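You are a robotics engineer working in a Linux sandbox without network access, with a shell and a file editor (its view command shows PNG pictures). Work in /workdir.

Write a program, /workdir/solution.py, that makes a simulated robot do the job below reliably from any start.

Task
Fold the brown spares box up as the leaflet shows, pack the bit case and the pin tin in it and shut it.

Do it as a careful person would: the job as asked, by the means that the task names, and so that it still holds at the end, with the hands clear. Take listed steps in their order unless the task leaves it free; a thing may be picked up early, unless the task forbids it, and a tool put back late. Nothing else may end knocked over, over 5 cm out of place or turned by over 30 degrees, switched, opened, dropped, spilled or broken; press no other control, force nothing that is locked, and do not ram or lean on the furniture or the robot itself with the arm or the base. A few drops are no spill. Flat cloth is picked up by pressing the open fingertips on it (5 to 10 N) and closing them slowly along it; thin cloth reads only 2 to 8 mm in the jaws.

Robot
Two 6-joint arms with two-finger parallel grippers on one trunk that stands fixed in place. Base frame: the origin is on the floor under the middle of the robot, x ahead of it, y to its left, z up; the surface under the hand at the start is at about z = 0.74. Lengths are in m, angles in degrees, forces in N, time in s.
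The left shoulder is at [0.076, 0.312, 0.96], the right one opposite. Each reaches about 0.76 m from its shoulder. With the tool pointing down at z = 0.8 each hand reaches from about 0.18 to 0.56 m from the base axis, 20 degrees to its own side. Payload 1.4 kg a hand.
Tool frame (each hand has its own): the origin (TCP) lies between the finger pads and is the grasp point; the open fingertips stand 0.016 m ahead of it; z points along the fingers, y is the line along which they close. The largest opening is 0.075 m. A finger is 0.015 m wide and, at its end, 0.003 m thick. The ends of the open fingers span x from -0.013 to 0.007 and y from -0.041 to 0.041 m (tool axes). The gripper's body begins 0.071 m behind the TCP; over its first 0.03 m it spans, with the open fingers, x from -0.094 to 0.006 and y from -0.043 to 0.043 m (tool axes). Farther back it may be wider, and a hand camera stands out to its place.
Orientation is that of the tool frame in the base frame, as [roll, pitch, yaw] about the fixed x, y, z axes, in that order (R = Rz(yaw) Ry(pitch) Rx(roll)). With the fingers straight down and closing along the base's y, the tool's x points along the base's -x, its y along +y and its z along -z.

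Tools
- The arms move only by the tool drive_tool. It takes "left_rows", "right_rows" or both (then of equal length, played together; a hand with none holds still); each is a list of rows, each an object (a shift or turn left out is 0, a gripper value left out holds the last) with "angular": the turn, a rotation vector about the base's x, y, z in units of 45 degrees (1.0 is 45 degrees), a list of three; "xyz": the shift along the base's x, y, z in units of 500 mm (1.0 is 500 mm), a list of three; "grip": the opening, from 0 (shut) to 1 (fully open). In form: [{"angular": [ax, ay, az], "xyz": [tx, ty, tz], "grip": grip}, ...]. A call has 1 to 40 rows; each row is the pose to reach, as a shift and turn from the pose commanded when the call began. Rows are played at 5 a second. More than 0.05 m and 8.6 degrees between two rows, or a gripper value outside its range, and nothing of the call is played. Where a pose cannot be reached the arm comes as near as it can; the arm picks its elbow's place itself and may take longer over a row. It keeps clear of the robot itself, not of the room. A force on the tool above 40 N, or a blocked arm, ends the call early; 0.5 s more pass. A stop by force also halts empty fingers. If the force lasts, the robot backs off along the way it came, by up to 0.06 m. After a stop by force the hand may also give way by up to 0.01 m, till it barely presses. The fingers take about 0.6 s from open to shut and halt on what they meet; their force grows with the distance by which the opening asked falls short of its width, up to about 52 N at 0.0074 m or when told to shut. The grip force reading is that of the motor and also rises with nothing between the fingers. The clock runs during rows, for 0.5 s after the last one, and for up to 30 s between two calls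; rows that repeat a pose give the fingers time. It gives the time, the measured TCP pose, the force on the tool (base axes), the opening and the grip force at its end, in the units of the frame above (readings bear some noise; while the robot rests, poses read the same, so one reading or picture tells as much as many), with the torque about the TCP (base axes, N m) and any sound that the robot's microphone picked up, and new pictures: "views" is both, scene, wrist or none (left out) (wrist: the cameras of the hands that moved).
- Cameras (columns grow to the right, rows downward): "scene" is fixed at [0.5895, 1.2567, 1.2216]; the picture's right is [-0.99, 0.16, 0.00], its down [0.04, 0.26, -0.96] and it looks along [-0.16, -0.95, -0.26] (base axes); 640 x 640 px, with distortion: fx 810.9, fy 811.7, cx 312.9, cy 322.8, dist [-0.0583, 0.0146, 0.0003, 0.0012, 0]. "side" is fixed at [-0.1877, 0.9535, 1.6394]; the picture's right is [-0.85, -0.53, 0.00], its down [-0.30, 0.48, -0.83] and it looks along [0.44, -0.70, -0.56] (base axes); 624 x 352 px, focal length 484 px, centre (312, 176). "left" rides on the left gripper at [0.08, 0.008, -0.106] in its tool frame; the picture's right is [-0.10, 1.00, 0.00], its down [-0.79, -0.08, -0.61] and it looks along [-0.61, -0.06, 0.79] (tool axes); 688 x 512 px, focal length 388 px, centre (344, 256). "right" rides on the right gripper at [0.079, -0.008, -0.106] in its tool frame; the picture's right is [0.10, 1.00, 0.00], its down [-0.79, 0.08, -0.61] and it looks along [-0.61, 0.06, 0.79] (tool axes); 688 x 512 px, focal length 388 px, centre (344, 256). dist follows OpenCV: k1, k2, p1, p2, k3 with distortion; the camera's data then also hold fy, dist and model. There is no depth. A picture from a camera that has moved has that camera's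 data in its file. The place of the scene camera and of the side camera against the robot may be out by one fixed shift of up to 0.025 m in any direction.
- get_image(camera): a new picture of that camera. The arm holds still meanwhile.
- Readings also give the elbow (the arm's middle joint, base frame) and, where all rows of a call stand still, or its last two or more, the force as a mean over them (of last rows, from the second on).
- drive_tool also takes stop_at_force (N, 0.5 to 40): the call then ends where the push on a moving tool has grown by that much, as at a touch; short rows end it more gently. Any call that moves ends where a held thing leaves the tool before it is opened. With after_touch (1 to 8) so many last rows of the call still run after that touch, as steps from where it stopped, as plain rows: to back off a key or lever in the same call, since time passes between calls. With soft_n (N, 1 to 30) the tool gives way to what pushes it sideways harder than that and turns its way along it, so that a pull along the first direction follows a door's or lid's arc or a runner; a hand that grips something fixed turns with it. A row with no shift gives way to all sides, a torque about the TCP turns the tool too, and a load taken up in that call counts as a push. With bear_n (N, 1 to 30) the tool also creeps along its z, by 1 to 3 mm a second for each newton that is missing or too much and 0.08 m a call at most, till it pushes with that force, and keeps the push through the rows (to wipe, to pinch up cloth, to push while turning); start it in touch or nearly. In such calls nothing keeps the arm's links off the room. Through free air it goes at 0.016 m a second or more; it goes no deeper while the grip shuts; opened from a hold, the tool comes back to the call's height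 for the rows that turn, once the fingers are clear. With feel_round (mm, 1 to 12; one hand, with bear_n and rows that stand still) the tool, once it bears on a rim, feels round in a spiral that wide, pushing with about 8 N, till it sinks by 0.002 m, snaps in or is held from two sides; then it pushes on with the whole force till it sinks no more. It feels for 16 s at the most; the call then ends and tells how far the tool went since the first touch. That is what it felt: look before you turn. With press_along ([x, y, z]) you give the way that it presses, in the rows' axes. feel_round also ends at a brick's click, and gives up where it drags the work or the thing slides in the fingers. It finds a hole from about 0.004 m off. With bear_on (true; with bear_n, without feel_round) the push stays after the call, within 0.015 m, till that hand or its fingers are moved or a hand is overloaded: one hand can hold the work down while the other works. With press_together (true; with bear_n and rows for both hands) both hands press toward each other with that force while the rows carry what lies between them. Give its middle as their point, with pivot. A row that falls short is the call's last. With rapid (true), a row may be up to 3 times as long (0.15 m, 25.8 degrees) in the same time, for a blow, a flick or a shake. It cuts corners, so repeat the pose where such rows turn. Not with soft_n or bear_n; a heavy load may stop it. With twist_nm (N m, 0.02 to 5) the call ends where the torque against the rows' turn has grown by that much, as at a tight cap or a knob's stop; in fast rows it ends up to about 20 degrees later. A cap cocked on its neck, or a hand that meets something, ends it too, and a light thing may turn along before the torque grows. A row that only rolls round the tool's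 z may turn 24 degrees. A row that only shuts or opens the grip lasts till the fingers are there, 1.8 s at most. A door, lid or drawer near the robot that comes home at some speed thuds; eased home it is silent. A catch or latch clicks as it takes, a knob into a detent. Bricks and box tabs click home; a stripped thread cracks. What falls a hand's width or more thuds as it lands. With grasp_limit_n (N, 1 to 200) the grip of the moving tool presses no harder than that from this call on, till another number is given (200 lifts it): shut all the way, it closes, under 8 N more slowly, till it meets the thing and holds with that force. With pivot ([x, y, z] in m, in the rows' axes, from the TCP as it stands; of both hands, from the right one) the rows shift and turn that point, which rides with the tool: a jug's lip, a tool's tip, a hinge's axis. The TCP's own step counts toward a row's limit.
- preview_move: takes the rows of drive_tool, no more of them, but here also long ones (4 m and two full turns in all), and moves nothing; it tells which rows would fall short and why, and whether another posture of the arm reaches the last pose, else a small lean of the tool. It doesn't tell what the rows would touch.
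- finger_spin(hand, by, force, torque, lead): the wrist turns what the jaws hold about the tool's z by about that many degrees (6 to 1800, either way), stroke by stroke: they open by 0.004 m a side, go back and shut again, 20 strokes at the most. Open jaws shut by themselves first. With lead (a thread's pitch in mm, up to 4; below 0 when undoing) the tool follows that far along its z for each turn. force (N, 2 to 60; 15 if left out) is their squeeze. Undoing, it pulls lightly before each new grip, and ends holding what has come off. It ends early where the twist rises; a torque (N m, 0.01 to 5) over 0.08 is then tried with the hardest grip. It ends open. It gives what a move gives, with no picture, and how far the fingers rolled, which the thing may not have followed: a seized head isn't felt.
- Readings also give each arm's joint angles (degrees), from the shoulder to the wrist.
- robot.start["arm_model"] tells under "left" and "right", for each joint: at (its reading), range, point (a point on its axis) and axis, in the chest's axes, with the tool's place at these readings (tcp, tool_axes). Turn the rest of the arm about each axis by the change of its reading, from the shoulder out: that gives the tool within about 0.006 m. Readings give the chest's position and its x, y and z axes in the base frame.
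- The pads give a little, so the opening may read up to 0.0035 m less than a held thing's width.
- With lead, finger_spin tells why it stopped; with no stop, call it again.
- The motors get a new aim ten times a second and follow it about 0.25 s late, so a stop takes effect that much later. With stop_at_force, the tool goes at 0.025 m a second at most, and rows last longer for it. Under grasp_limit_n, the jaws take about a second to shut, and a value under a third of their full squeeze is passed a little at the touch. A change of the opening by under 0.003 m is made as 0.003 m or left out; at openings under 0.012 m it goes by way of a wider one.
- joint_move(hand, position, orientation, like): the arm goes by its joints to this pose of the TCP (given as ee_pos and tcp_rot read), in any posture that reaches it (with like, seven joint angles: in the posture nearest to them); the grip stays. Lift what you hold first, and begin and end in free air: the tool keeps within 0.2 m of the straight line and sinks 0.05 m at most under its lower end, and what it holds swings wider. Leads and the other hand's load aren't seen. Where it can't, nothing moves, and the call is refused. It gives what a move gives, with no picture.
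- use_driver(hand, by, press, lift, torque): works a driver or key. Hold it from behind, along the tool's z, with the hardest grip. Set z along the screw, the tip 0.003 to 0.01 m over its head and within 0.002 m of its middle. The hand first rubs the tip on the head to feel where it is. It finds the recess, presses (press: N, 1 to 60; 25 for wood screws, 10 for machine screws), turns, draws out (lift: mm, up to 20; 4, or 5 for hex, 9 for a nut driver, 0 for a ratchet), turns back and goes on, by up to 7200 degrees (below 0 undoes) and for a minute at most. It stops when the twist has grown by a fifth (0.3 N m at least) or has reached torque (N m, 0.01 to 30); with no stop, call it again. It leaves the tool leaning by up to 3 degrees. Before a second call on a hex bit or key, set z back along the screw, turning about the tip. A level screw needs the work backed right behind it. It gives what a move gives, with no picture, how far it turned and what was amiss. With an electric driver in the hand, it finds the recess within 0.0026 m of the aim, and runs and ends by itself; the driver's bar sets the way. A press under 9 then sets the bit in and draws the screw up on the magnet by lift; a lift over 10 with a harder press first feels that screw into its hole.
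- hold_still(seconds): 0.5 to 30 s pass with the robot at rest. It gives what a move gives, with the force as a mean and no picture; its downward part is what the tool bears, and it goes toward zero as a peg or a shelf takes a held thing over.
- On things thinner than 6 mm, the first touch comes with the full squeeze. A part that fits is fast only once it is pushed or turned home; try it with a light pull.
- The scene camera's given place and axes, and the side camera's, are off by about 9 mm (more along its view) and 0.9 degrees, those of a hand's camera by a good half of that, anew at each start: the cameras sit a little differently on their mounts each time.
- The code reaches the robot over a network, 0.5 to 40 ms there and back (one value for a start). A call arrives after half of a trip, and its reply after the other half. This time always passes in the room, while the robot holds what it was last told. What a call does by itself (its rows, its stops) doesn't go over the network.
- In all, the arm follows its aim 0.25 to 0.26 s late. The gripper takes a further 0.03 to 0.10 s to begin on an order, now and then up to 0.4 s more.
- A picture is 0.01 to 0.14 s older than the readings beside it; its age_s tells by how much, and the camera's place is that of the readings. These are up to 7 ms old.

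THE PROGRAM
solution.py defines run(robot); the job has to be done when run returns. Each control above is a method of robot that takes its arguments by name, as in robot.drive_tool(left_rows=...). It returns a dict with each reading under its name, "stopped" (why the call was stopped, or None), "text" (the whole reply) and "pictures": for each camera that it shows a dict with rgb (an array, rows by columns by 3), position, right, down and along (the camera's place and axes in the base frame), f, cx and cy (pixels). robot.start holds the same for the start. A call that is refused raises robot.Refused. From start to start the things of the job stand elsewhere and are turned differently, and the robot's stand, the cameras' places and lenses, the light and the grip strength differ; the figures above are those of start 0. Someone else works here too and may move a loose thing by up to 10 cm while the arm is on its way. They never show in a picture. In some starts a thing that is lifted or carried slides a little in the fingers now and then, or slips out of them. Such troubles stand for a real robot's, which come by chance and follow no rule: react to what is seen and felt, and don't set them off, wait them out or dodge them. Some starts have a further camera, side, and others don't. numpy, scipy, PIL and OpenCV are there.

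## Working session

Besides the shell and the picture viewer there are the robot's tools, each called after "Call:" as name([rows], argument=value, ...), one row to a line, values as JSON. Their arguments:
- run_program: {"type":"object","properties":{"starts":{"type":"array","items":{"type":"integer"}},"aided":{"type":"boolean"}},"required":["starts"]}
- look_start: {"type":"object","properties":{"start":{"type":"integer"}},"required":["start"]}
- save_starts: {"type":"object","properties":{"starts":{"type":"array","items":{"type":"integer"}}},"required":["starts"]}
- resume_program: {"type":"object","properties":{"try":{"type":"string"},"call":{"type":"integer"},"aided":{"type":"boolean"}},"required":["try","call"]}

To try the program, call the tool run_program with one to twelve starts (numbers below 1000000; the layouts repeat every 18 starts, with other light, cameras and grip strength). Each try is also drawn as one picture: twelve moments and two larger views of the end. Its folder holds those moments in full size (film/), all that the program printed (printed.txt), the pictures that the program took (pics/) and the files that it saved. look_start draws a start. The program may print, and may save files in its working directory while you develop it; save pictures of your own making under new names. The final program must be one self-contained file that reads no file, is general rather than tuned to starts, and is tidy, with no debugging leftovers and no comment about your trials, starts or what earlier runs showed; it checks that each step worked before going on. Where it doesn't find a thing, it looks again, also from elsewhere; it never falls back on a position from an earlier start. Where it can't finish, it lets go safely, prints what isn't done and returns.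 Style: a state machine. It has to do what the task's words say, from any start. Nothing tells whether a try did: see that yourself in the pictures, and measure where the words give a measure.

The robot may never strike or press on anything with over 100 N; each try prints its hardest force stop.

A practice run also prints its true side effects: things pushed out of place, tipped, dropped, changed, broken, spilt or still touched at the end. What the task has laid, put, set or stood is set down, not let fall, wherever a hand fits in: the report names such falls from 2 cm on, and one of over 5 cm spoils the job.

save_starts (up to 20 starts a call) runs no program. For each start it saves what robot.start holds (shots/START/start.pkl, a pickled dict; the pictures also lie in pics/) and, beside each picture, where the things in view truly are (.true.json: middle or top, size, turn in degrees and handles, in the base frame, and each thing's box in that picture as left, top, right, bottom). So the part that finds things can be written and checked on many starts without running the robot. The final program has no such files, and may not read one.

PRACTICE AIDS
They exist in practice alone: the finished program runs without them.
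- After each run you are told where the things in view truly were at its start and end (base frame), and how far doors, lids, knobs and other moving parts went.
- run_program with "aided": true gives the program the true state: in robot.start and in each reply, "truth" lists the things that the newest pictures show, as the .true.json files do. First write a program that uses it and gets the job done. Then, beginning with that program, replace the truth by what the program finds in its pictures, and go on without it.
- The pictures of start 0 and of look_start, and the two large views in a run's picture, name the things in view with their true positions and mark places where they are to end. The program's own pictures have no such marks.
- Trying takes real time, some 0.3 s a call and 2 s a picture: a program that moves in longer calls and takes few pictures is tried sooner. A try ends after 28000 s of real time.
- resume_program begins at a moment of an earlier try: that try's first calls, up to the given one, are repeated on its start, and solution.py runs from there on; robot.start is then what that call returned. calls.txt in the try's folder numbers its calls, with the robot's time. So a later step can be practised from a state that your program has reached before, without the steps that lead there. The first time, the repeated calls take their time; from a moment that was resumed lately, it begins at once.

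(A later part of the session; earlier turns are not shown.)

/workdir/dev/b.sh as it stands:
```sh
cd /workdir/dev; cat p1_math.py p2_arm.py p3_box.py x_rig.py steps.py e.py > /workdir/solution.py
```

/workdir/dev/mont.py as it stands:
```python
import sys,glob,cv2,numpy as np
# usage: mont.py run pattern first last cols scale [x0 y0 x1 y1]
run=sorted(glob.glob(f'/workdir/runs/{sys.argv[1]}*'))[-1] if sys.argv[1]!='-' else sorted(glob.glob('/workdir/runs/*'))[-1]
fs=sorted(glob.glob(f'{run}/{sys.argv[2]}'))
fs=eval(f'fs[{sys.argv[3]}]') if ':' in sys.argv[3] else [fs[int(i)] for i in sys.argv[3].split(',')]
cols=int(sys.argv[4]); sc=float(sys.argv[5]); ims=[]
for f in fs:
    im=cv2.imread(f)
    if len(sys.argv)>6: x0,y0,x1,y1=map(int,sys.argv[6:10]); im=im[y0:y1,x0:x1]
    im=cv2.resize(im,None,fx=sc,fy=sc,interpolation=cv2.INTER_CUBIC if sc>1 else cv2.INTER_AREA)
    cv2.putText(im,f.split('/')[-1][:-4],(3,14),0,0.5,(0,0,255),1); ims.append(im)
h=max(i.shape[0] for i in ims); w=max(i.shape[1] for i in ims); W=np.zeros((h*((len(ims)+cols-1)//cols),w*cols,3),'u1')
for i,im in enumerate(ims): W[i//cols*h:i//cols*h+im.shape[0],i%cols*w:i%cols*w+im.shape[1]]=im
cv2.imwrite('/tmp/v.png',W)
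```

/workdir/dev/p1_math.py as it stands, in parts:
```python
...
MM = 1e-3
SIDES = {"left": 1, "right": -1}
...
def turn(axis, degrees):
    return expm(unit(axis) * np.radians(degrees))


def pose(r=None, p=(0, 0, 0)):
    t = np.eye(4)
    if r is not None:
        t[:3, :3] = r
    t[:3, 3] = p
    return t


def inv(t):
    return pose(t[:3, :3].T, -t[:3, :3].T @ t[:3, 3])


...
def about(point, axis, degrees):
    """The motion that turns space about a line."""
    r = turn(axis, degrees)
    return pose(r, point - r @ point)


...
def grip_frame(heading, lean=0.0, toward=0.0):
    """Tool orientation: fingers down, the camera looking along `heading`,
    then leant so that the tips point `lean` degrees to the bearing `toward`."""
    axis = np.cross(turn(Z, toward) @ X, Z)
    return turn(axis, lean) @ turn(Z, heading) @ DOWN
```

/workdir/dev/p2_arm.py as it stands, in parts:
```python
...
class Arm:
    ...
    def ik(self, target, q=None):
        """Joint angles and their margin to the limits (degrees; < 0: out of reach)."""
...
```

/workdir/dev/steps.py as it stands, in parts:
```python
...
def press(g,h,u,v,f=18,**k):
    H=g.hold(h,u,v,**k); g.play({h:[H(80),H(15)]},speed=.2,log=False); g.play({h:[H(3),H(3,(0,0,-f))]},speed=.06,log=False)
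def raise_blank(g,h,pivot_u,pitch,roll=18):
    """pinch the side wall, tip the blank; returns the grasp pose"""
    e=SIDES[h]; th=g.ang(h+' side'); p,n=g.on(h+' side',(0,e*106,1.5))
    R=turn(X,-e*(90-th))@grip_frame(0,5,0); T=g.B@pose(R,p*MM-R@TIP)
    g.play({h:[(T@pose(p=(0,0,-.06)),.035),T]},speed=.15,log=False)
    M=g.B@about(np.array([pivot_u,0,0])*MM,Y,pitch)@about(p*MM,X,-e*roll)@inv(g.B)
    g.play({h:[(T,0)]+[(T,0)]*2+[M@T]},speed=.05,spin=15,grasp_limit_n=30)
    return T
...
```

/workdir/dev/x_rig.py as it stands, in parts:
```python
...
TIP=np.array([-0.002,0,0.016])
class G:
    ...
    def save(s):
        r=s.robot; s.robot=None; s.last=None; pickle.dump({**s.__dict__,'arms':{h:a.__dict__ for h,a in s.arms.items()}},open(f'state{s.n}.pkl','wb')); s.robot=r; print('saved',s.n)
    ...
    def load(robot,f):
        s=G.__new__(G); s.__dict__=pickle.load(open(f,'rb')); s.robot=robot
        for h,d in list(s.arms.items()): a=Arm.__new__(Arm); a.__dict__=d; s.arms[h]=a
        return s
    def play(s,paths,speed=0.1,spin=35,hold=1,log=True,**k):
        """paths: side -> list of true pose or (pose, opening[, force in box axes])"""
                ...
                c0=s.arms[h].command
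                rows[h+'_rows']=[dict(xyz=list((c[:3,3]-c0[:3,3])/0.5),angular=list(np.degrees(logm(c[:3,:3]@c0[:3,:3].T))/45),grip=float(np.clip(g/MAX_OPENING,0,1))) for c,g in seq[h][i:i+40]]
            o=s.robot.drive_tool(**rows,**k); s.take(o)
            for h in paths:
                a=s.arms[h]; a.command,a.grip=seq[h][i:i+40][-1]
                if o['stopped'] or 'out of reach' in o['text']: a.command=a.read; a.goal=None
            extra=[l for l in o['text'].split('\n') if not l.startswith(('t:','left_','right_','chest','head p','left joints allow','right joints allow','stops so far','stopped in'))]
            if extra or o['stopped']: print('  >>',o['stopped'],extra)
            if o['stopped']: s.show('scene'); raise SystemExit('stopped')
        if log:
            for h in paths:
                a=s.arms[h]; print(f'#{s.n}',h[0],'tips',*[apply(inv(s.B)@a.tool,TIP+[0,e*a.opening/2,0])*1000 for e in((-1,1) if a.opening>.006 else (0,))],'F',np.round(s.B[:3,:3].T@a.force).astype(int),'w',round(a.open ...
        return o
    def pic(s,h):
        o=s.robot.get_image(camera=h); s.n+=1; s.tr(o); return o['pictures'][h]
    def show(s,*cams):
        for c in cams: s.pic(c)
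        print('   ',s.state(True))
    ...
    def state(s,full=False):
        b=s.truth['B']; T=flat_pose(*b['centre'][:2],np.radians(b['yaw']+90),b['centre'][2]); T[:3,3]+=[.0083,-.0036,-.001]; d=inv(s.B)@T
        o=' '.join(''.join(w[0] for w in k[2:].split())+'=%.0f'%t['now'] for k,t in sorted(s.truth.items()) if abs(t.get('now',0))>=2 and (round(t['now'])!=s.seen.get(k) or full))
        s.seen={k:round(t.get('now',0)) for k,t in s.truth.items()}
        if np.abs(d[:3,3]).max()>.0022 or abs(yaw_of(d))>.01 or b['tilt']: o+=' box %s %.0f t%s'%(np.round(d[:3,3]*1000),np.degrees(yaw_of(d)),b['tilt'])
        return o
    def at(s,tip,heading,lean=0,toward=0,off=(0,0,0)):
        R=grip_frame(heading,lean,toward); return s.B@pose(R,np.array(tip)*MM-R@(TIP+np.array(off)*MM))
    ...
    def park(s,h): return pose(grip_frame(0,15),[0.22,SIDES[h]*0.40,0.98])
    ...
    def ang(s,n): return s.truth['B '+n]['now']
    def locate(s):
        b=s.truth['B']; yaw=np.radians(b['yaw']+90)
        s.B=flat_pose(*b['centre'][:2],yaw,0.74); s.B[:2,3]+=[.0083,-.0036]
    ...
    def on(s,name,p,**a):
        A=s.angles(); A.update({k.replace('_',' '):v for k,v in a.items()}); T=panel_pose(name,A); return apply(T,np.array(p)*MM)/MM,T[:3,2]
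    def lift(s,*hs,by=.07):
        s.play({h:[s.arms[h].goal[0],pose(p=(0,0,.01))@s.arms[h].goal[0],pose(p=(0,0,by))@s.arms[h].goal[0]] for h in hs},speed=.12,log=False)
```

Call:
resume_program(try="026_start1", call=121, aided=true)

```text
start 1: the program ran to its end; ended at 343 s after 26 calls; force stops 0; side effects: spares is still touched; picture: runs/029_start1/film.png
truly, at the start (base frame, m): brown spares box middle [0.407, -0.049, 0.741], turned -94.0 degrees; bit case middle [0.448, -0.266, 0.749], turned -175.0 degrees; brown spares box inside top [0.409, -0.049, 0.743], turned -94.0 degrees; pin tin middle [0.47, 0.129, 0.749], turned 23.0 degrees; brown spares box right front ear middle [0.315, -0.157, 0.741], turned to -0.0 degrees (shut 90.0, open 0.0); brown spares box right side middle [0.4, -0.162, 0.741], turned to 0.0 degrees (shut 90.0, open 0.0); brown spares box right back ear middle [0.482, -0.167, 0.741], turned to 0.0 degrees (shut 90.0, open 0.0); brown spares box front wall middle [0.324, -0.044, 0.741], turned to -0.0 degrees (shut 90.0, open 0.0); brown spares box wall top middle [0.299, -0.042, 0.741], turned to -0.0 degrees (shut 90.0, open 0.0); brown spares box inner wall middle [0.275, -0.041, 0.741], turned to 0.0 degrees (shut 90.0, open 0.0); brown spares box back wall middle [0.49, -0.055, 0.741], turned to -0.0 degrees (shut 90.0, open 0.0); brown spares box right lid wing middle [0.564, -0.162, 0.741], turned to 0.0 degrees (shut 90.0, open 0.0); brown spares box left front ear middle [0.329, 0.069, 0.741], turned to -0.0 degrees (shut 90.0, open 0.0); brown spares box lid middle [0.568, -0.06, 0.741], turned to -0.0 degrees (shut 90.0, open 0.0); brown spares box left side middle [0.414, 0.064,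 0.741], turned to 0.0 degrees (shut 90.0, open 0.0); box leaflet middle [0.533, -0.546, 0.873], turned -94.0 degrees
truly, at the end (base frame, m): brown spares box middle [0.368, 0.039, 0.741], turned -88.0 degrees; bit case middle [0.448, -0.266, 0.749], turned -175.0 degrees; brown spares box inside top [0.37, 0.039, 0.743], turned -88.0 degrees; pin tin middle [0.29, 0.331, 0.749], turned 0.0 degrees; brown spares box right side middle [0.372, -0.057, 0.763], turned to 78.1 degrees (shut 90.0, open 0.0); brown spares box right front ear middle [0.313, -0.033, 0.768], turned to 89.4 degrees (shut 90.0, open 0.0); brown spares box right back ear middle [0.433, -0.03, 0.767], turned to 82.1 degrees (shut 90.0, open 0.0); brown spares box left front ear middle [0.304, 0.106, 0.768], turned to 84.3 degrees (shut 90.0, open 0.0); brown spares box front wall middle [0.285, 0.036, 0.742], turned to 0.6 degrees (shut 90.0, open 0.0); brown spares box back wall middle [0.451, 0.043, 0.741], turned to 0.1 degrees (shut 90.0, open 0.0); brown spares box left side middle [0.364, 0.135, 0.763], turned to 77.7 degrees (shut 90.0, open 0.0); brown spares box wall top middle [0.26, 0.035, 0.742], turned to -0.2 degrees (shut 90.0, open 0.0); brown spares box left back ear middle [0.425, 0.114, 0.768], turned to 84.6 degrees (shut 90.0, open 0.0); brown spares box inner wall middle [0.236, 0.034, 0.743], turned to 0.9 degrees (shut 90.0, open 0.0); brown spares box right lid wing middle [0.536, -0.056, 0.742], turned to 0.2 degrees (shut 90.0, open 0.0); brown spares box lid middle [0.529, 0.046, 0.742], turned to 0.2 degrees (shut 90.0, open 0.0)
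truly, parts that move: brown spares box right front ear turns from 90 (shut) to 0 (open) degrees: -0 at the start, -0 to 89.5 on the way, 89.4 at the end; brown spares box right side turns from 90 (shut) to 0 (open) degrees: 0 at the start, 0 to 78.2 on the way, 78.1 at the end; brown spares box right back ear turns from 90 (shut) to 0 (open) degrees: 0 at the start, 0 to 82.2 on the way, 82.1 at the end; brown spares box front wall turns from 90 (shut) to 0 (open) degrees: -0 at the start, -0 to 0.9 on the way, 0.6 at the end; brown spares box wall top turns from 90 (shut) to 0 (open) degrees: -0 at the start, -0.2 to -0 on the way, -0.2 at the end; brown spares box inner wall turns from 90 (shut) to 0 (open) degrees: 0 at the start, 0 to 0.9 on the way, 0.9 at the end; brown spares box back wall turns from 90 (shut) to 0 (open) degrees: -0 at the start, -0 to 0.6 on the way, 0.1 at the end; brown spares box right lid wing turns from 90 (shut) to 0 (open) degrees: 0 at the start, 0 to 0.2 on the way, 0.2 at the end
#124 r tips [  2.1 -97.   34.2] F [ 1  1 -1] w 2.4 gf 33 rs=60 box [-1.  1. 21.] 1 t5
#125 l tips [-123.9   78.5    2.1] F [0 2 0] w 0.0 gf 39  box [-1. -1. 20.] 1 t5
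#126 r tips [  -5.2 -125.3   75.2] [ -5.1 -91.   82.2] F [ 0  0 -1] w 35.0 gf 0 rfe=89 rs=78 box [-1. -9.  0.] 2 t0
#130 l tips [-69.7  64.9  55.9] F [ 1 -1  0] w 0.0 gf 39 
#131 l tips [-26.2  75.1  69.4] F [0 0 0] w 0.0 gf 39 
#133 l tips [-125.5  120.6   59. ] F [ 2  0 -1] w 0.0 gf 39 
    lbe=85 lfe=84 ls=78 rbe=82 rfe=89 rs=78
saved 134
[-138.1   22.   -20.9]
  >> None ["left hand out of reach, approached as far as the arm can: row 22 (row 22: the arm would meet the robot's body; short by 0.009 m and 0.0 degrees)"]
  >> None ["left hand out of reach, approached as far as the arm can: row 1 (row 1: the arm would meet the robot's body; short by 0.01 m and 1.0 degrees)"]
#136 l tips [-137.3   17.4    8.4] [-95.   17.6  35. ] F [3 0 2] w 50.0 gf 0 
  >> None ['left hand out of reach, approached as far as the arm can: row 9 (row 9: the arm would meet the other arm; short by 0.004 m and 0.0 degrees)']
#137 l tips [-46.5  21.1  80.1] [ -5.2  21.6 108.3] F [ 0  0 -1] w 50.0 gf 0 
  >> None ['left hand out of reach, approached as far as the arm can: row 1 (row 1: the arm would meet the other arm; short by 0.005 m and 2.0 degrees)']
#138 l tips [-46.4  19.4  79.7] [ -4.5  20.2 107. ] F [-1  2  0] w 50.0 gf 0 
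  >> None ['left hand out of reach, approached as far as the arm can: row 1 (row 1: the arm would meet the other arm; short by 0.011 m and 4.0 degrees)']
#140 l tips [-39.6  20.2  83.4] [ -9.4  20.9 103. ] F [-1  1  0] w 36.0 gf 0 
  >> None ['left hand out of reach, approached as far as the arm can: row 1 (row 1: the arm would meet the other arm; short by 0.006 m and 2.0 degrees)']
#142 l tips [-34.7  19.5  86.6] [-14.5  20.   99.7] F [0 0 0] w 24.1 gf 0 
#143 l tips [-36.   24.5  79.3] F [0 0 0] w 0.0 gf 37 
#145 l tips [-43.3  22.3  78.2] [-9.6 22.8 99.6] F [-1  0 -2] w 39.9 gf 0 
  >> None ['left hand out of reach, approached as far as the arm can: row 2 (row 2: the arm would meet the other arm; short by 0.007 m and 0.0 degrees)']
    lbe=85 lfe=84 ls=78 rbe=82 rfe=89 rs=78
saved 147
```

```bash
cd /workdir; cat $(ls -d runs/* | tail -1)/printed.txt; python3 dev/mont.py - 'pics/*left.png' -6: 3 0.7
```

```text
#124 r tips [  2.1 -97.   34.2] F [ 1  1 -1] w 2.4 gf 33 rs=60 box [-1.  1. 21.] 1 t5
#125 l tips [-123.9   78.5    2.1] F [0 2 0] w 0.0 gf 39  box [-1. -1. 20.] 1 t5
#126 r tips [  -5.2 -125.3   75.2] [ -5.1 -91.   82.2] F [ 0  0 -1] w 35.0 gf 0 rfe=89 rs=78 box [-1. -9.  0.] 2 t0
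#130 l tips [-69.7  64.9  55.9] F [ 1 -1  0] w 0.0 gf 39 
#131 l tips [-26.2  75.1  69.4] F [0 0 0] w 0.0 gf 39 
#133 l tips [-125.5  120.6   59. ] F [ 2  0 -1] w 0.0 gf 39 
    lbe=85 lfe=84 ls=78 rbe=82 rfe=89 rs=78
saved 134
[-138.1   22.   -20.9]
  >> None ["left hand out of reach, approached as far as the arm can: row 22 (row 22: the arm would meet the robot's body; short by 0.009 m and 0.0 degrees)"]
  >> None ["left hand out of reach, approached as far as the arm can: row 1 (row 1: the arm would meet the robot's body; short by 0.01 m and 1.0 degrees)"]
#136 l tips [-137.3   17.4    8.4] [-95.   17.6  35. ] F [3 0 2] w 50.0 gf 0 
  >> None ['left hand out of reach, approached as far as the arm can: row 9 (row 9: the arm would meet the other arm; short by 0.004 m and 0.0 degrees)']
#137 l tips [-46.5  21.1  80.1] [ -5.2  21.6 108.3] F [ 0  0 -1] w 50.0 gf 0 
  >> None ['left hand out of reach, approached as far as the arm can: row 1 (row 1: the arm would meet the other arm; short by 0.005 m and 2.0 degrees)']
#138 l tips [-46.4  19.4  79.7] [ -4.5  20.2 107. ] F [-1  2  0] w 50.0 gf 0 
  >> None ['left hand out of reach, approached as far as the arm can: row 1 (row 1: the arm would meet the other arm; short by 0.011 m and 4.0 degrees)']
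#140 l tips [-39.6  20.2  83.4] [ -9.4  20.9 103. ] F [-1  1  0] w 36.0 gf 0 
  >> None ['left hand out of reach, approached as far as the arm can: row 1 (row 1: the arm would meet the other arm; short by 0.006 m and 2.0 degrees)']
#142 l tips [-34.7  19.5  86.6] [-14.5  20.   99.7] F [0 0 0] w 24.1 gf 0 
#143 l tips [-36.   24.5  79.3] F [0 0 0] w 0.0 gf 37 
#145 l tips [-43.3  22.3  78.2] [-9.6 22.8 99.6] F [-1  0 -2] w 39.9 gf 0 
  >> None ['left hand out of reach, approached as far as the arm can: row 2 (row 2: the arm would meet the other arm; short by 0.007 m and 0.0 degrees)']
    lbe=85 lfe=84 ls=78 rbe=82 rfe=89 rs=78
saved 147
```

View /tmp/v.png

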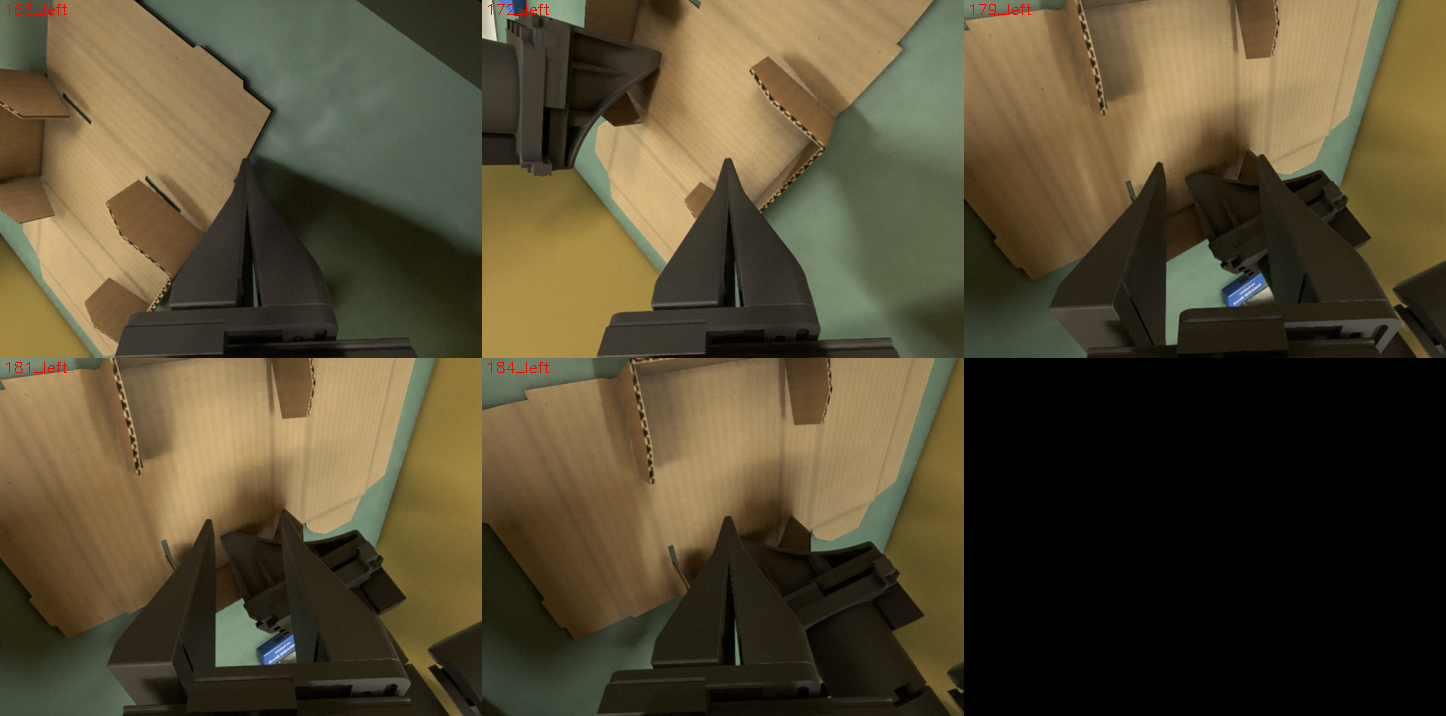

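```bash
cd /workdir; python3 - <<'EOF'
s=open('dev/steps.py').read()
s=s[:s.index('def raise_blank')]
s+='''def tip_tray(g,h,u,lean,u0,angle,shift,back,wait=4,f=5,depth=106):
    e=SIDES[h]; th=g.ang(h+' side'); p,n=g.on(h+' side',(u,e*depth,1.5))
    R=turn(X,-e*(90-th))@grip_frame(0,lean,0); T=g.B@pose(R,p*MM-R@TIP)
    g.play({h:[(pose(p=(0,0,.055))@T,.03),T]},speed=.15,log=False)
    M=lambda t,s:g.B@pose(p=(s*MM,0,0))@about(np.array([u0,0,1.5])*MM,Y,angle*t)@inv(g.B)@T
    g.play({h:[(T,0)]*3},grasp_limit_n=200)
    F=(0,0,-f); fx=lambda t:shift*t
    g.play({h:[(M(t,fx(t)),0,F) for t in np.linspace(0,.5,6)]},speed=.08,spin=30)
    g.play({h:[(M(t,fx(t)),0,F) for t in np.linspace(.6,1,5)]},speed=.08,spin=30,hold=5*wait); g.show('scene')
    g.play({h:[(M(t,fx(1)+(back[1]-fx(1))*(1-t)/(1-back[0])),0) for t in np.linspace(.9,back[0],6)]},speed=.1,spin=35)
    T=g.arms[h].goal[0]
    g.play({h:[(T,.03),T@pose(p=(0,0,-.06))]},speed=.1)
def roll(g,v=55,d=29,out=18):
    def P(th,phi,lean,f=8,w=None,gap=0):
        p,n=g.on('inner',(-111.3-d,v,-gap-3*max(0,np.cos(np.radians(phi)))),front=th,top=phi/2,inner=phi/2)
        l=np.radians(lean)
        if w is None: w=(p[0]+63.5)/np.cos(l)
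        F=n*f
        if phi>90: F[0]=0
        R=turn(Y,-lean)@grip_frame(-90,out,-90); g.off={'left':np.array([.003,0,0])}
        return (g.B@pose(R,p*MM-R@(TIP+[.003,-w/2*MM,0])),w*MM,F)
    th=g.ang('front wall'); a=P(th-4,0,22,0,0,10)
    g.play({'left':[(pose(p=(-.01,0,.06))@a[0],0),a]},speed=.12)
    g.play({'left':[P(t,0,22+8*(t-th)/(90-th),1+(t-th)/15,0) for t in np.linspace(th,90,6)]},speed=.06)
    g.play({'left':[P(90,f,32-f/8,4+f/20,min(50,f*2)) for f in range(10,61,10)]},speed=.06)
    g.play({'left':[P(90,70,23,7,48),P(90,80,22,7,46),P(90,90,20,7,44),P(90,100,18,8),P(90,110,16,8)]},speed=.05); g.pic('left')
    g.play({'left':[P(90,f,(180-f)*.22,9) for f in range(120,151,10)]},speed=.04); g.pic('left')
    g.play({'left':[P(90,f,(180-f)*.22,9) for f in range(160,181,10)]},speed=.03)
    g.play({'left':[(None,0,(0,0,-5))]},hold=5); g.pic('left')
    g.play({'left':[(None,.04)]}); g.lift('left'); g.off={}
'''
open('dev/steps.py','w').write(s)
s=open('dev/x_rig.py').read()
s=s.replace("if o['stopped']: s.show('scene')","if o['stopped'] or 'out of reach' in o['text']: s.show('scene')")
open('dev/x_rig.py','w').write(s)
EOF
cat > dev/e.py <<'EOF'
def run(robot):
    g=G.load(robot,'/workdir/runs/026_start1/state121.pkl'); g.locate()
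    g.play({'left':[g.park('left')]},speed=.2,log=False)
    tip_tray(g,'right',-25,-27,-61.5,-76,100,(0,15)); g.pic('right'); g.locate(); print(g.B[:2,3]*1000); g.save()
    press(g,'right',5,-68,24,lean=28); g.locate()
    roll(g); g.show('scene'); g.save()
EOF
sh dev/b.sh
```

```text
(no output)
```

Call:
resume_program(try="026_start1", call=121, aided=true)

```text
start 1: the program crashed; ended at 323 s after 9 calls; force stops 0; side effects: none; picture: runs/030_start1/film.png
truly, at the start (base frame, m): brown spares box middle [0.407, -0.049, 0.741], turned -94.0 degrees; bit case middle [0.448, -0.266, 0.749], turned -175.0 degrees; brown spares box inside top [0.409, -0.049, 0.743], turned -94.0 degrees; pin tin middle [0.47, 0.129, 0.749], turned 23.0 degrees; brown spares box right front ear middle [0.315, -0.157, 0.741], turned to -0.0 degrees (shut 90.0, open 0.0); brown spares box right side middle [0.4, -0.162, 0.741], turned to 0.0 degrees (shut 90.0, open 0.0); brown spares box right back ear middle [0.482, -0.167, 0.741], turned to 0.0 degrees (shut 90.0, open 0.0); brown spares box front wall middle [0.324, -0.044, 0.741], turned to -0.0 degrees (shut 90.0, open 0.0); brown spares box wall top middle [0.299, -0.042, 0.741], turned to -0.0 degrees (shut 90.0, open 0.0); brown spares box inner wall middle [0.275, -0.041, 0.741], turned to 0.0 degrees (shut 90.0, open 0.0); brown spares box back wall middle [0.49, -0.055, 0.741], turned to -0.0 degrees (shut 90.0, open 0.0); brown spares box right lid wing middle [0.564, -0.162, 0.741], turned to 0.0 degrees (shut 90.0, open 0.0); brown spares box left front ear middle [0.329, 0.069, 0.741], turned to -0.0 degrees (shut 90.0, open 0.0); brown spares box lid middle [0.568, -0.06,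 0.741], turned to -0.0 degrees (shut 90.0, open 0.0); brown spares box left side middle [0.414, 0.064, 0.741], turned to 0.0 degrees (shut 90.0, open 0.0); box leaflet middle [0.533, -0.546, 0.873], turned -94.0 degrees
truly, at the end (base frame, m): brown spares box middle [0.379, 0.05, 0.741], turned -84.0 degrees; bit case middle [0.448, -0.266, 0.749], turned -175.0 degrees; brown spares box inside top [0.381, 0.05, 0.743], turned -84.0 degrees; pin tin middle [0.29, 0.331, 0.749], turned 0.0 degrees; brown spares box right side middle [0.389, -0.046, 0.763], turned to 77.9 degrees (shut 90.0, open 0.0); brown spares box right front ear middle [0.328, -0.025, 0.768], turned to 88.6 degrees (shut 90.0, open 0.0); brown spares box right back ear middle [0.448, -0.016, 0.767], turned to 82.4 degrees (shut 90.0, open 0.0); brown spares box front wall middle [0.298, 0.041, 0.75], turned to 23.0 degrees (shut 90.0, open 0.0); brown spares box wall top middle [0.276, 0.039, 0.76], turned to 1.1 degrees (shut 90.0, open 0.0); brown spares box back wall middle [0.462, 0.058, 0.743], turned to 3.6 degrees (shut 90.0, open 0.0); brown spares box inner wall middle [0.254, 0.037, 0.77], turned to 1.2 degrees (shut 90.0, open 0.0); brown spares box right lid wing middle [0.553, -0.036, 0.747], turned to 0.0 degrees (shut 90.0, open 0.0); brown spares box left front ear middle [0.311, 0.113, 0.768], turned to 83.6 degrees (shut 90.0, open 0.0); brown spares box left back ear middle [0.432, 0.128, 0.768], turned to 84.4 degrees (shut 90.0, open 0.0); brown spares box lid middle [0.54, 0.066, 0.747], turned to -0.9 degrees (shut 90.0, open 0.0); brown spares box left side middle [0.37, 0.145, 0.763], turned to 77.6 degrees (shut 90.0, open 0.0)
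truly, parts that move: brown spares box right front ear turns from 90 (shut) to 0 (open) degrees: -0 at the start, -0 to 89.5 on the way, 88.6 at the end; brown spares box right side turns from 90 (shut) to 0 (open) degrees: 0 at the start, 0 to 82.7 on the way, 77.9 at the end; brown spares box right back ear turns from 90 (shut) to 0 (open) degrees: 0 at the start, 0 to 82.4 on the way, 82.4 at the end; brown spares box front wall turns from 90 (shut) to 0 (open) degrees: -0 at the start, -0 to 48.3 on the way, 23 at the end; brown spares box wall top turns from 90 (shut) to 0 (open) degrees: -0 at the start, -0.2 to 1.5 on the way, 1.1 at the end; brown spares box inner wall turns from 90 (shut) to 0 (open) degrees: 0 at the start, 0 to 1.4 on the way, 1.2 at the end; brown spares box back wall turns from 90 (shut) to 0 (open) degrees: -0 at the start, -1 to 21.3 on the way, 3.6 at the end; brown spares box right lid wing turns from 90 (shut) to 0 (open) degrees: 0 at the start, 0 to 0 on the way, 0 at the end
#124 r tips [-25.3 -90.6  19.6] F [1 0 2] w 2.1 gf 54 rfe=89 rs=77 box [-1.  4.  1.] 0 t0
#125 r tips [ -15.2 -100.1   26.2] F [2 2 2] w 2.1 gf 54 fw=17 lbe=84 rbe=81 rs=80 box [-2. -6. 22.] 3 t19
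#126 r tips [ 23.3 -85.4  40.9] F [-3 -1  7] w 2.1 gf 54 fw=48 rs=83 box [24. 10. 46.] 9 t48
    fw=48 lbe=84 lfe=84 ls=78 rbe=81 rfe=89 rs=83 box [24. 10. 46.] 9 t48
#128 r tips [  6.9 -92.2  37. ] F [-2 -3  8] w 2.1 gf 54 bw=21 fw=24 rs=76 box [13.  2. 23.] 6 t21
  !! margin right -7.6 [24.7 75.1 31.  94.9 69.1 17.9]
  >> None ['right hand out of reach, approached as far as the arm can: row 5 (row 5: joint 4 at its end (1 is at the shoulder); short by 0.018 m and 0.0 degrees)']
    bw=4 fw=23 lbe=84 lfe=84 ls=78 rbe=82 rfe=89 rs=78 box [10.  2.  0.] 6 t0
stopped
```

```bash
cd /workdir; python3 - <<'EOF'
s=open('dev/steps.py').read()
a=s.index('def tip_tray'); b=s.index('def roll')
s=s[:a]+'''def tip_tray(g,h,k,angle=55,wait=3,f=3,depth=104):
    """k=-1 nose down, +1 tail down"""
    e=SIDES[h]; th=g.ang(h+' side'); u=-42 if k<0 else 25; p,n=g.on(h+' side',(u,e*depth,1.5))
    R=turn(X,-e*(90-th))@grip_frame(0,-25 if k<0 else 30,0); T=g.B@pose(R,p*MM-R@TIP)
    g.play({h:[(pose(p=(0,0,.055))@T,.03),T]},speed=.15,log=False)
    M=lambda t:g.B@about(np.array([k*61.5,0,1.5])*MM,Y,k*angle*t)@inv(g.B)@T
    g.play({h:[(T,0)]*3},grasp_limit_n=200)
    g.play({h:[(M(t),0,(0,0,-f)) for t in np.linspace(0,1,9)]},speed=.08,spin=30,hold=5*wait)
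    g.play({h:[(M(t),0) for t in np.linspace(.9,.35,5)]},speed=.1,spin=35)
    g.play({h:[(M(t),0) for t in np.linspace(.3,0,4)]},speed=.1,spin=20,grasp_limit_n=3)
    g.play({h:[(T,.03),pose(p=(0,0,.06))@T]},speed=.1,grasp_limit_n=200)
def sweep(g,h,k,r=62,top=96,wait=3,v=78):
    e=SIDES[h]; th=g.ang('front wall' if k<0 else 'back wall')
    def arc(a,v=v,f=1):
        t=np.radians(a); b=16-8*np.sin(t); F=f*min(4,(a-th)/12+1)
        return (g.at((k*(61.5+r*np.cos(t)+b*np.sin(t)),e*v,max(4,1.5+r*np.sin(t)-b*np.cos(t))),e*(35 if k<0 else -20),35,-e*85),0,(-k*F*np.sin(t),-e*2*f,F*np.cos(t)))
    a=arc(th,115,0)[0]
    g.play({h:[(pose(p=(0,0,.06))@a,0),a]},speed=.15,log=False)
    g.play({h:[arc(th,f=0)]},speed=.06)
    g.play({h:[arc(a) for a in np.linspace(th,60,5)]},speed=.06)
    g.play({h:[arc(a) for a in np.linspace(65,top,5)]},speed=.06,hold=5*wait); g.pic(h)
    g.play({h:[arc(a,f=0) for a in range(90,39,-10)]+[arc(40,125,0)]},speed=.1); g.lift(h)
'''+s[b:]
open('dev/steps.py','w').write(s)
EOF
cat > dev/e.py <<'EOF'
def run(robot):
    g=G.load(robot,'/workdir/runs/026_start1/state121.pkl'); g.locate()
    g.play({'left':[g.park('left')]},speed=.2,log=False)
    tip_tray(g,'right',-1); g.pic('right'); g.locate(); print(g.B[:2,3]*1000); g.save()
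    press(g,'right',5,-68,24,lean=28); g.locate()
    sweep(g,'left',-1); g.show('scene'); g.locate(); g.save()
    roll(g); g.show('scene'); g.save()
EOF
sh dev/b.sh
```

```text
(no output)
```

Call:
resume_program(try="026_start1", call=121, aided=true)

```text
start 1: the program crashed; ended at 312 s after 5 calls; force stops 0; side effects: spares right side is still touched; picture: runs/031_start1/film.png
truly, at the start (base frame, m): brown spares box middle [0.407, -0.049, 0.741], turned -94.0 degrees; bit case middle [0.448, -0.266, 0.749], turned -175.0 degrees; brown spares box inside top [0.409, -0.049, 0.743], turned -94.0 degrees; pin tin middle [0.47, 0.129, 0.749], turned 23.0 degrees; brown spares box right front ear middle [0.315, -0.157, 0.741], turned to -0.0 degrees (shut 90.0, open 0.0); brown spares box right side middle [0.4, -0.162, 0.741], turned to 0.0 degrees (shut 90.0, open 0.0); brown spares box right back ear middle [0.482, -0.167, 0.741], turned to 0.0 degrees (shut 90.0, open 0.0); brown spares box front wall middle [0.324, -0.044, 0.741], turned to -0.0 degrees (shut 90.0, open 0.0); brown spares box wall top middle [0.299, -0.042, 0.741], turned to -0.0 degrees (shut 90.0, open 0.0); brown spares box inner wall middle [0.275, -0.041, 0.741], turned to 0.0 degrees (shut 90.0, open 0.0); brown spares box back wall middle [0.49, -0.055, 0.741], turned to -0.0 degrees (shut 90.0, open 0.0); brown spares box right lid wing middle [0.564, -0.162, 0.741], turned to 0.0 degrees (shut 90.0, open 0.0); brown spares box left front ear middle [0.329, 0.069, 0.741], turned to -0.0 degrees (shut 90.0, open 0.0); brown spares box lid middle [0.568, -0.06, 0.741], turned to -0.0 degrees (shut 90.0, open 0.0); brown spares box left side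 middle [0.414, 0.064, 0.741], turned to 0.0 degrees (shut 90.0, open 0.0); box leaflet middle [0.533, -0.546, 0.873], turned -94.0 degrees
truly, at the end (base frame, m): brown spares box middle [0.35, 0.051, 0.785], turned -91.0 degrees; bit case middle [0.448, -0.266, 0.749], turned -175.0 degrees; brown spares box inside top [0.35, 0.051, 0.788], turned -91.0 degrees; pin tin middle [0.29, 0.331, 0.749], turned 0.0 degrees; brown spares box right side middle [0.334, -0.045, 0.8], turned to 76.3 degrees (shut 90.0, open 0.0); brown spares box right front ear middle [0.289, -0.018, 0.762], turned to 88.6 degrees (shut 90.0, open 0.0); brown spares box right back ear middle [0.374, -0.022, 0.848], turned to 80.6 degrees (shut 90.0, open 0.0); brown spares box front wall middle [0.285, 0.052, 0.741], turned to 45.7 degrees (shut 90.0, open 0.0); brown spares box wall top middle [0.261, 0.053, 0.742], turned to -0.1 degrees (shut 90.0, open 0.0); brown spares box inner wall middle [0.236, 0.053, 0.742], turned to 0.9 degrees (shut 90.0, open 0.0); brown spares box back wall middle [0.409, 0.051, 0.845], turned to -0.4 degrees (shut 90.0, open 0.0); brown spares box left front ear middle [0.289, 0.122, 0.76], turned to 83.7 degrees (shut 90.0, open 0.0); brown spares box left back ear middle [0.375, 0.123, 0.847], turned to 84.5 degrees (shut 90.0, open 0.0); brown spares box left side middle [0.336, 0.148, 0.8], turned to 77.7 degrees (shut 90.0, open 0.0); brown spares box right lid wing middle [0.464, -0.053, 0.902], turned to 0.0 degrees (shut 90.0, open 0.0); brown spares box lid middle [0.464, 0.05, 0.9], turned to 0.1 degrees (shut 90.0, open 0.0)
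truly, parts that move: brown spares box right front ear turns from 90 (shut) to 0 (open) degrees: -0 at the start, -0 to 89.5 on the way, 88.6 at the end; brown spares box right side turns from 90 (shut) to 0 (open) degrees: 0 at the start, 0 to 80.6 on the way, 76.3 at the end; brown spares box right back ear turns from 90 (shut) to 0 (open) degrees: 0 at the start, 0 to 82.2 on the way, 80.6 at the end; brown spares box front wall turns from 90 (shut) to 0 (open) degrees: -0 at the start, -0 to 45.7 on the way, 45.7 at the end; brown spares box wall top turns from 90 (shut) to 0 (open) degrees: -0 at the start, -0.2 to -0 on the way, -0.1 at the end; brown spares box inner wall turns from 90 (shut) to 0 (open) degrees: 0 at the start, 0 to 0.9 on the way, 0.9 at the end; brown spares box back wall turns from 90 (shut) to 0 (open) degrees: -0 at the start, -0.4 to 0.1 on the way, -0.4 at the end; brown spares box right lid wing turns from 90 (shut) to 0 (open) degrees: 0 at the start, 0 to 0 on the way, 0 at the end
#124 r tips [-42.8 -89.7  17.6] F [0 0 2] w 2.1 gf 54 lbe=84 rbe=81 rfe=89 rs=77 box [-2.  5.  1.] 1 t0
  >> None ["right hand out of reach, approached as far as the arm can: row 17 (row 17: the arm would meet the robot's body; short by 0.004 m and 4.0 degrees)"]
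    fw=46 lbe=84 lfe=84 ls=78 rbe=81 rfe=89 rs=76 box [-19.   3.  44.] -1 t46
stopped
```

```bash
cd /workdir; python3 - <<'EOF'
s=open('dev/steps.py').read()
s=s.replace("angle=55,wait=3","angle=48,wait=3").replace("-25 if k<0 else 30","-29 if k<0 else 28")
s=s.replace("g.play({h:[(pose(p=(0,0,.055))@T,.03),T]},speed=.15,log=False)\n    M=lambda t:","g.play({h:[(pose(p=(0,0,.055))@T,.03),T]},speed=.15)\n    M=lambda t:")
open('dev/steps.py','w').write(s)
s=open('dev/x_rig.py').read()
s=s.replace("'gf',round(o[h+'_gripper_force']),s.state())","'gf',round(o[h+'_gripper_force']),*(['dq',np.round((a.ik(a.read,a.q)[0]-a.ik(a.command,a.q)[0])*1e3).astype(int),'lead',np.round(a.lead*1e3).astype(int)] if s.dq else []),s.state())").replace("    off={}\n","    off={}\n    dq=False\n")
open('dev/x_rig.py','w').write(s)
EOF
sed -i 's/g.locate()$/g.locate(); g.dq=True/' dev/e.py
sh dev/b.sh
```

```text
(no output)
```

Call:
resume_program(try="026_start1", call=121, aided=true)

```text
start 1: the program crashed; ended at 327 s after 12 calls; force stops 0; side effects: spares is still touched; picture: runs/032_start1/film.png
truly, at the start (base frame, m): brown spares box middle [0.407, -0.049, 0.741], turned -94.0 degrees; bit case middle [0.448, -0.266, 0.749], turned -175.0 degrees; brown spares box inside top [0.409, -0.049, 0.743], turned -94.0 degrees; pin tin middle [0.47, 0.129, 0.749], turned 23.0 degrees; brown spares box right front ear middle [0.315, -0.157, 0.741], turned to -0.0 degrees (shut 90.0, open 0.0); brown spares box right side middle [0.4, -0.162, 0.741], turned to 0.0 degrees (shut 90.0, open 0.0); brown spares box right back ear middle [0.482, -0.167, 0.741], turned to 0.0 degrees (shut 90.0, open 0.0); brown spares box front wall middle [0.324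, -0.044, 0.741], turned to -0.0 degrees (shut 90.0, open 0.0); brown spares box wall top middle [0.299, -0.042, 0.741], turned to -0.0 degrees (shut 90.0, open 0.0); brown spares box inner wall middle [0.275, -0.041, 0.741], turned to 0.0 degrees (shut 90.0, open 0.0); brown spares box back wall middle [0.49, -0.055, 0.741], turned to -0.0 degrees (shut 90.0, open 0.0); brown spares box right lid wing middle [0.564, -0.162, 0.741], turned to 0.0 degrees (shut 90.0, open 0.0); brown spares box left front ear middle [0.329, 0.069, 0.741], turned to -0.0 degrees (shut 90.0, open 0.0); brown spares box lid middle [0.568, -0.06, 0.741], turned to -0.0 degrees (shut 90.0, open 0.0); brown spares box left side middle [0.414, 0.064, 0.741], turned to 0.0 degrees (shut 90.0, open 0.0); box leaflet middle [0.533, -0.546, 0.873], turned -94.0 degrees
truly, at the end (base frame, m): brown spares box middle [0.365, 0.054, 0.741], turned -88.0 degrees; bit case middle [0.448, -0.266, 0.749], turned -175.0 degrees; brown spares box inside top [0.367, 0.054, 0.743], turned -88.0 degrees; pin tin middle [0.29, 0.331, 0.749], turned 0.0 degrees; brown spares box right side middle [0.368, -0.045, 0.762], turned to 70.2 degrees (shut 90.0, open 0.0); brown spares box right front ear middle [0.309, -0.022, 0.771], turned to 89.0 degrees (shut 90.0, open 0.0); brown spares box right back ear middle [0.432, -0.021, 0.769], turned to 73.9 degrees (shut 90.0, open 0.0); brown spares box back wall middle [0.448, 0.056, 0.741], turned to 0.2 degrees (shut 90.0, open 0.0); brown spares box front wall middle [0.282, 0.051, 0.743], turned to 4.1 degrees (shut 90.0, open 0.0); brown spares box wall top middle [0.257, 0.05, 0.745], turned to 1.2 degrees (shut 90.0, open 0.0); brown spares box inner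 wall middle [0.233, 0.049, 0.748], turned to 1.3 degrees (shut 90.0, open 0.0); brown spares box left front ear middle [0.301, 0.121, 0.768], turned to 83.1 degrees (shut 90.0, open 0.0); brown spares box left back ear middle [0.423, 0.128, 0.768], turned to 83.9 degrees (shut 90.0, open 0.0); brown spares box right lid wing middle [0.532, -0.044, 0.742], turned to 0.3 degrees (shut 90.0, open 0.0); brown spares box left side middle [0.362, 0.15, 0.763], turned to 77.2 degrees (shut 90.0, open 0.0); brown spares box lid middle [0.526, 0.059, 0.742], turned to -0.0 degrees (shut 90.0, open 0.0)
truly, parts that move: brown spares box right front ear turns from 90 (shut) to 0 (open) degrees: -0 at the start, -0 to 89.5 on the way, 89 at the end; brown spares box right side turns from 90 (shut) to 0 (open) degrees: 0 at the start, 0 to 85.1 on the way, 70.2 at the end; brown spares box right back ear turns from 90 (shut) to 0 (open) degrees: 0 at the start, 0 to 82.2 on the way, 73.9 at the end; brown spares box front wall turns from 90 (shut) to 0 (open) degrees: -0 at the start, -0.1 to 16.5 on the way, 4.1 at the end; brown spares box wall top turns from 90 (shut) to 0 (open) degrees: -0 at the start, -0.2 to 1.4 on the way, 1.2 at the end; brown spares box inner wall turns from 90 (shut) to 0 (open) degrees: 0 at the start, 0 to 1.4 on the way, 1.3 at the end; brown spares box back wall turns from 90 (shut) to 0 (open) degrees: -0 at the start, -0.9 to 9.8 on the way, 0.2 at the end; brown spares box right lid wing turns from 90 (shut) to 0 (open) degrees: 0 at the start, 0 to 0.3 on the way, 0.3 at the end
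#123 r tips [ -40.2 -103.4   17.5] [-40.3 -74.1  24.3] F [-2  0  3] w 30.1 gf 0 dq [  1 -23  -4   1  -9   1] lead [ 4  4  4 -4 -4 -4] rbe=79 rs=85
#124 r tips [-40.3 -89.1  23.1] F [1 1 3] w 2.1 gf 54 dq [  1 -24  -9  12  -8  -3] lead [ 4  4  4 -4 -4 -4] lbe=84 lfe=83 ls=77 rbe=75 rfe=89 rs=77 box [-4.  7.  2.] 2 t1
#125 r tips [-60.9 -96.4  22.6] F [2 1 1] w 2.1 gf 54 dq [ -7  -8  -8  -6 -16  -1] lead [ 4 -4  4 -4  4  4] fw=16 rs=82 box [-32.  -1.  22.] 7 t19
#126 r tips [-42.1 -91.1  29.8] F [-3 -2  5] w 2.1 gf 54 dq [  3 -30  -3   7   1   3] lead [-4  4 -4  4 -4 -4] bw=10 fw=5 rs=78 box [-18.   6.  11.] 7 t10
#127 r tips [-41.4 -91.8  24.2] F [-3 -1  4] w 2.8 gf 4 dq [  4 -29   8   7  -7  -3] lead [-4  4 -4  4 -4 -4] bw=5 fw=4 box [-4.  5.  5.] 2 t5
#128 r tips [ -42.2 -108.8   70.4] [-42.1 -79.8  76.7] F [ 0 -1  1] w 29.7 gf 0 dq [ 1  5  6 -5 -3 -1] lead [-4 -4 -4  4 -4 -4] rbe=74 box [-4.  6.  0.] 2 t0
[373.3  50.4]
saved 129
  >> None ["left hand out of reach, approached as far as the arm can: row 5 (row 5: the arm would meet the robot's body; short by 0.01 m and 2.0 degrees)"]
    fw=4 lbe=84 lfe=83 ls=77 rbe=74 rfe=89 rs=70
stopped
```

```bash
cd /workdir; python3 - <<'EOF'
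s=open('dev/steps.py').read()
s=s.replace("angle=48,wait=3,f=3,depth=104","angle=45,wait=3,f=3,depth=107").replace("-29 if k<0 else 28","-18 if k<0 else 25").replace("u=-42 if k<0 else 25","u=-40 if k<0 else 25")
s=s.replace("""        return (g.at((k*(61.5+r*np.cos(t)+b*np.sin(t)),e*v,max(4,1.5+r*np.sin(t)-b*np.cos(t))),e*(35 if k<0 else -20),35,-e*85),0,(-k*F*np.sin(t),-e*2*f,F*np.cos(t)))""",
"""        p=np.array((k*(61.5+r*np.cos(t)+b*np.sin(t)),e*v,max(4,1.5+r*np.sin(t)-b*np.cos(t)))); R=turn(X,-e*46)@grip_frame(0,-12+(k<0)*25*(1-np.cos(t)))
        return (g.B@pose(R,p*MM-R@TIP),0,(-k*F*np.sin(t),-e*2*f,F*np.cos(t)))""").replace("r=62,top=96","r=55,top=96").replace("b=16-8*np.sin(t)","b=14-6*np.sin(t)")
open('dev/steps.py','w').write(s)
EOF
sh dev/b.sh
```

```text
(no output)
```

Call:
resume_program(try="026_start1", call=121, aided=true)

```text
start 1: the program crashed; ended at 310 s after 5 calls; force stops 0; side effects: spares right side is still touched; picture: runs/033_start1/film.png
truly, at the start (base frame, m): brown spares box middle [0.407, -0.049, 0.741], turned -94.0 degrees; bit case middle [0.448, -0.266, 0.749], turned -175.0 degrees; brown spares box inside top [0.409, -0.049, 0.743], turned -94.0 degrees; pin tin middle [0.47, 0.129, 0.749], turned 23.0 degrees; brown spares box right front ear middle [0.315, -0.157, 0.741], turned to -0.0 degrees (shut 90.0, open 0.0); brown spares box right side middle [0.4, -0.162, 0.741], turned to 0.0 degrees (shut 90.0, open 0.0); brown spares box right back ear middle [0.482, -0.167, 0.741], turned to 0.0 degrees (shut 90.0, open 0.0); brown spares box front wall middle [0.324, -0.044, 0.741], turned to -0.0 degrees (shut 90.0, open 0.0); brown spares box wall top middle [0.299, -0.042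, 0.741], turned to -0.0 degrees (shut 90.0, open 0.0); brown spares box inner wall middle [0.275, -0.041, 0.741], turned to 0.0 degrees (shut 90.0, open 0.0); brown spares box back wall middle [0.49, -0.055, 0.741], turned to -0.0 degrees (shut 90.0, open 0.0); brown spares box right lid wing middle [0.564, -0.162, 0.741], turned to 0.0 degrees (shut 90.0, open 0.0); brown spares box left front ear middle [0.329, 0.069, 0.741], turned to -0.0 degrees (shut 90.0, open 0.0); brown spares box lid middle [0.568, -0.06, 0.741], turned to -0.0 degrees (shut 90.0, open 0.0); brown spares box left side middle [0.414, 0.064, 0.741], turned to 0.0 degrees (shut 90.0, open 0.0); box leaflet middle [0.533, -0.546, 0.873], turned -94.0 degrees
truly, at the end (base frame, m): brown spares box middle [0.355, 0.048, 0.781], turned -90.0 degrees; bit case middle [0.448, -0.266, 0.749], turned -175.0 degrees; brown spares box inside top [0.355, 0.048, 0.783], turned -90.0 degrees; pin tin middle [0.29, 0.331, 0.749], turned 0.0 degrees; brown spares box right side middle [0.341, -0.049, 0.797], turned to 77.5 degrees (shut 90.0, open 0.0); brown spares box right front ear middle [0.292, -0.022, 0.764], turned to 88.7 degrees (shut 90.0, open 0.0); brown spares box right back ear middle [0.386, -0.025, 0.84], turned to 82.2 degrees (shut 90.0, open 0.0); brown spares box front wall middle [0.286, 0.048, 0.741], turned to 39.5 degrees (shut 90.0, open 0.0); brown spares box wall top middle [0.261, 0.048, 0.741], turned to 0.5 degrees (shut 90.0, open 0.0); brown spares box inner wall middle [0.236, 0.048, 0.742], turned to 0.9 degrees (shut 90.0, open 0.0); brown spares box back wall middle [0.419, 0.048, 0.834], turned to -0.3 degrees (shut 90.0, open 0.0); brown spares box left front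 ear middle [0.291, 0.117, 0.762], turned to 83.8 degrees (shut 90.0, open 0.0); brown spares box left back ear middle [0.385, 0.12, 0.839], turned to 84.7 degrees (shut 90.0, open 0.0); brown spares box left side middle [0.342, 0.144, 0.797], turned to 77.7 degrees (shut 90.0, open 0.0); brown spares box right lid wing middle [0.481, -0.055, 0.885], turned to 0.0 degrees (shut 90.0, open 0.0); brown spares box lid middle [0.48, 0.047, 0.883], turned to -0.0 degrees (shut 90.0, open 0.0)
truly, parts that move: brown spares box right front ear turns from 90 (shut) to 0 (open) degrees: -0 at the start, -0 to 89.5 on the way, 88.7 at the end; brown spares box right side turns from 90 (shut) to 0 (open) degrees: 0 at the start, 0 to 78.3 on the way, 77.5 at the end; brown spares box right back ear turns from 90 (shut) to 0 (open) degrees: 0 at the start, 0 to 82.2 on the way, 82.2 at the end; brown spares box front wall turns from 90 (shut) to 0 (open) degrees: -0 at the start, -0 to 39.5 on the way, 39.5 at the end; brown spares box wall top turns from 90 (shut) to 0 (open) degrees: -0 at the start, -0.2 to 0.5 on the way, 0.5 at the end; brown spares box inner wall turns from 90 (shut) to 0 (open) degrees: 0 at the start, 0 to 0.9 on the way, 0.9 at the end; brown spares box back wall turns from 90 (shut) to 0 (open) degrees: -0 at the start, -0.3 to 0.1 on the way, -0.3 at the end; brown spares box right lid wing turns from 90 (shut) to 0 (open) degrees: 0 at the start, 0 to 0 on the way, 0 at the end
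#123 r tips [ -41.  -108.5   14.1] [-41.  -79.   20.2] F [-1 -1  0] w 30.1 gf 0 dq [ 0 -9  2  0 -2  1] lead [ 4  4  4 -4  4  4] 
#124 r tips [-41.  -93.3  16.7] F [0 0 0] w 2.1 gf 54 dq [ 1 -9  3 -4 -1  2] lead [ 4  4  4 -4  4  4] 
  >> None ["right hand out of reach, approached as far as the arm can: row 10 (row 10: the arm would meet the robot's body; short by 0.004 m and 4.0 degrees)"]
    fw=40 lbe=85 lfe=84 ls=78 rbe=82 rfe=89 rs=78 box [-14.   0.  40.] 0 t40
stopped
```

```bash
cd /workdir; python3 - <<'EOF'
s=open('dev/steps.py').read()
a=s.index("    M=lambda t:g.B@about(np.array([k*61.5"); b=s.index("    g.play({h:[(T,.03),pose(p=(0,0,.06))@T]}")
s=s[:a]+'''    M=lambda t,z=0:g.B@pose(p=(-k*.035*min(1,t/.8),0,z))@about(np.array([k*61.5,0,1.5])*MM,Y,k*angle*t)@inv(g.B)@T
    g.play({h:[(T,0)]*3},grasp_limit_n=200,log=False)
    g.play({h:[(M(t,.004*min(1,5*t,5-5*t)),0,(0,0,-f*(t>.9))) for t in np.linspace(0,1,11)]},speed=.08,spin=30,hold=5*wait)
    g.play({h:[(M(t,.005*min(1,5*t)),0) for t in np.linspace(.9,0,10)]},speed=.1,spin=35)
'''+s[b:]
s=s.replace("angle=45,wait=3","angle=52,wait=3")
open('dev/steps.py','w').write(s)
EOF
sh dev/b.sh
```

```text
(no output)
```

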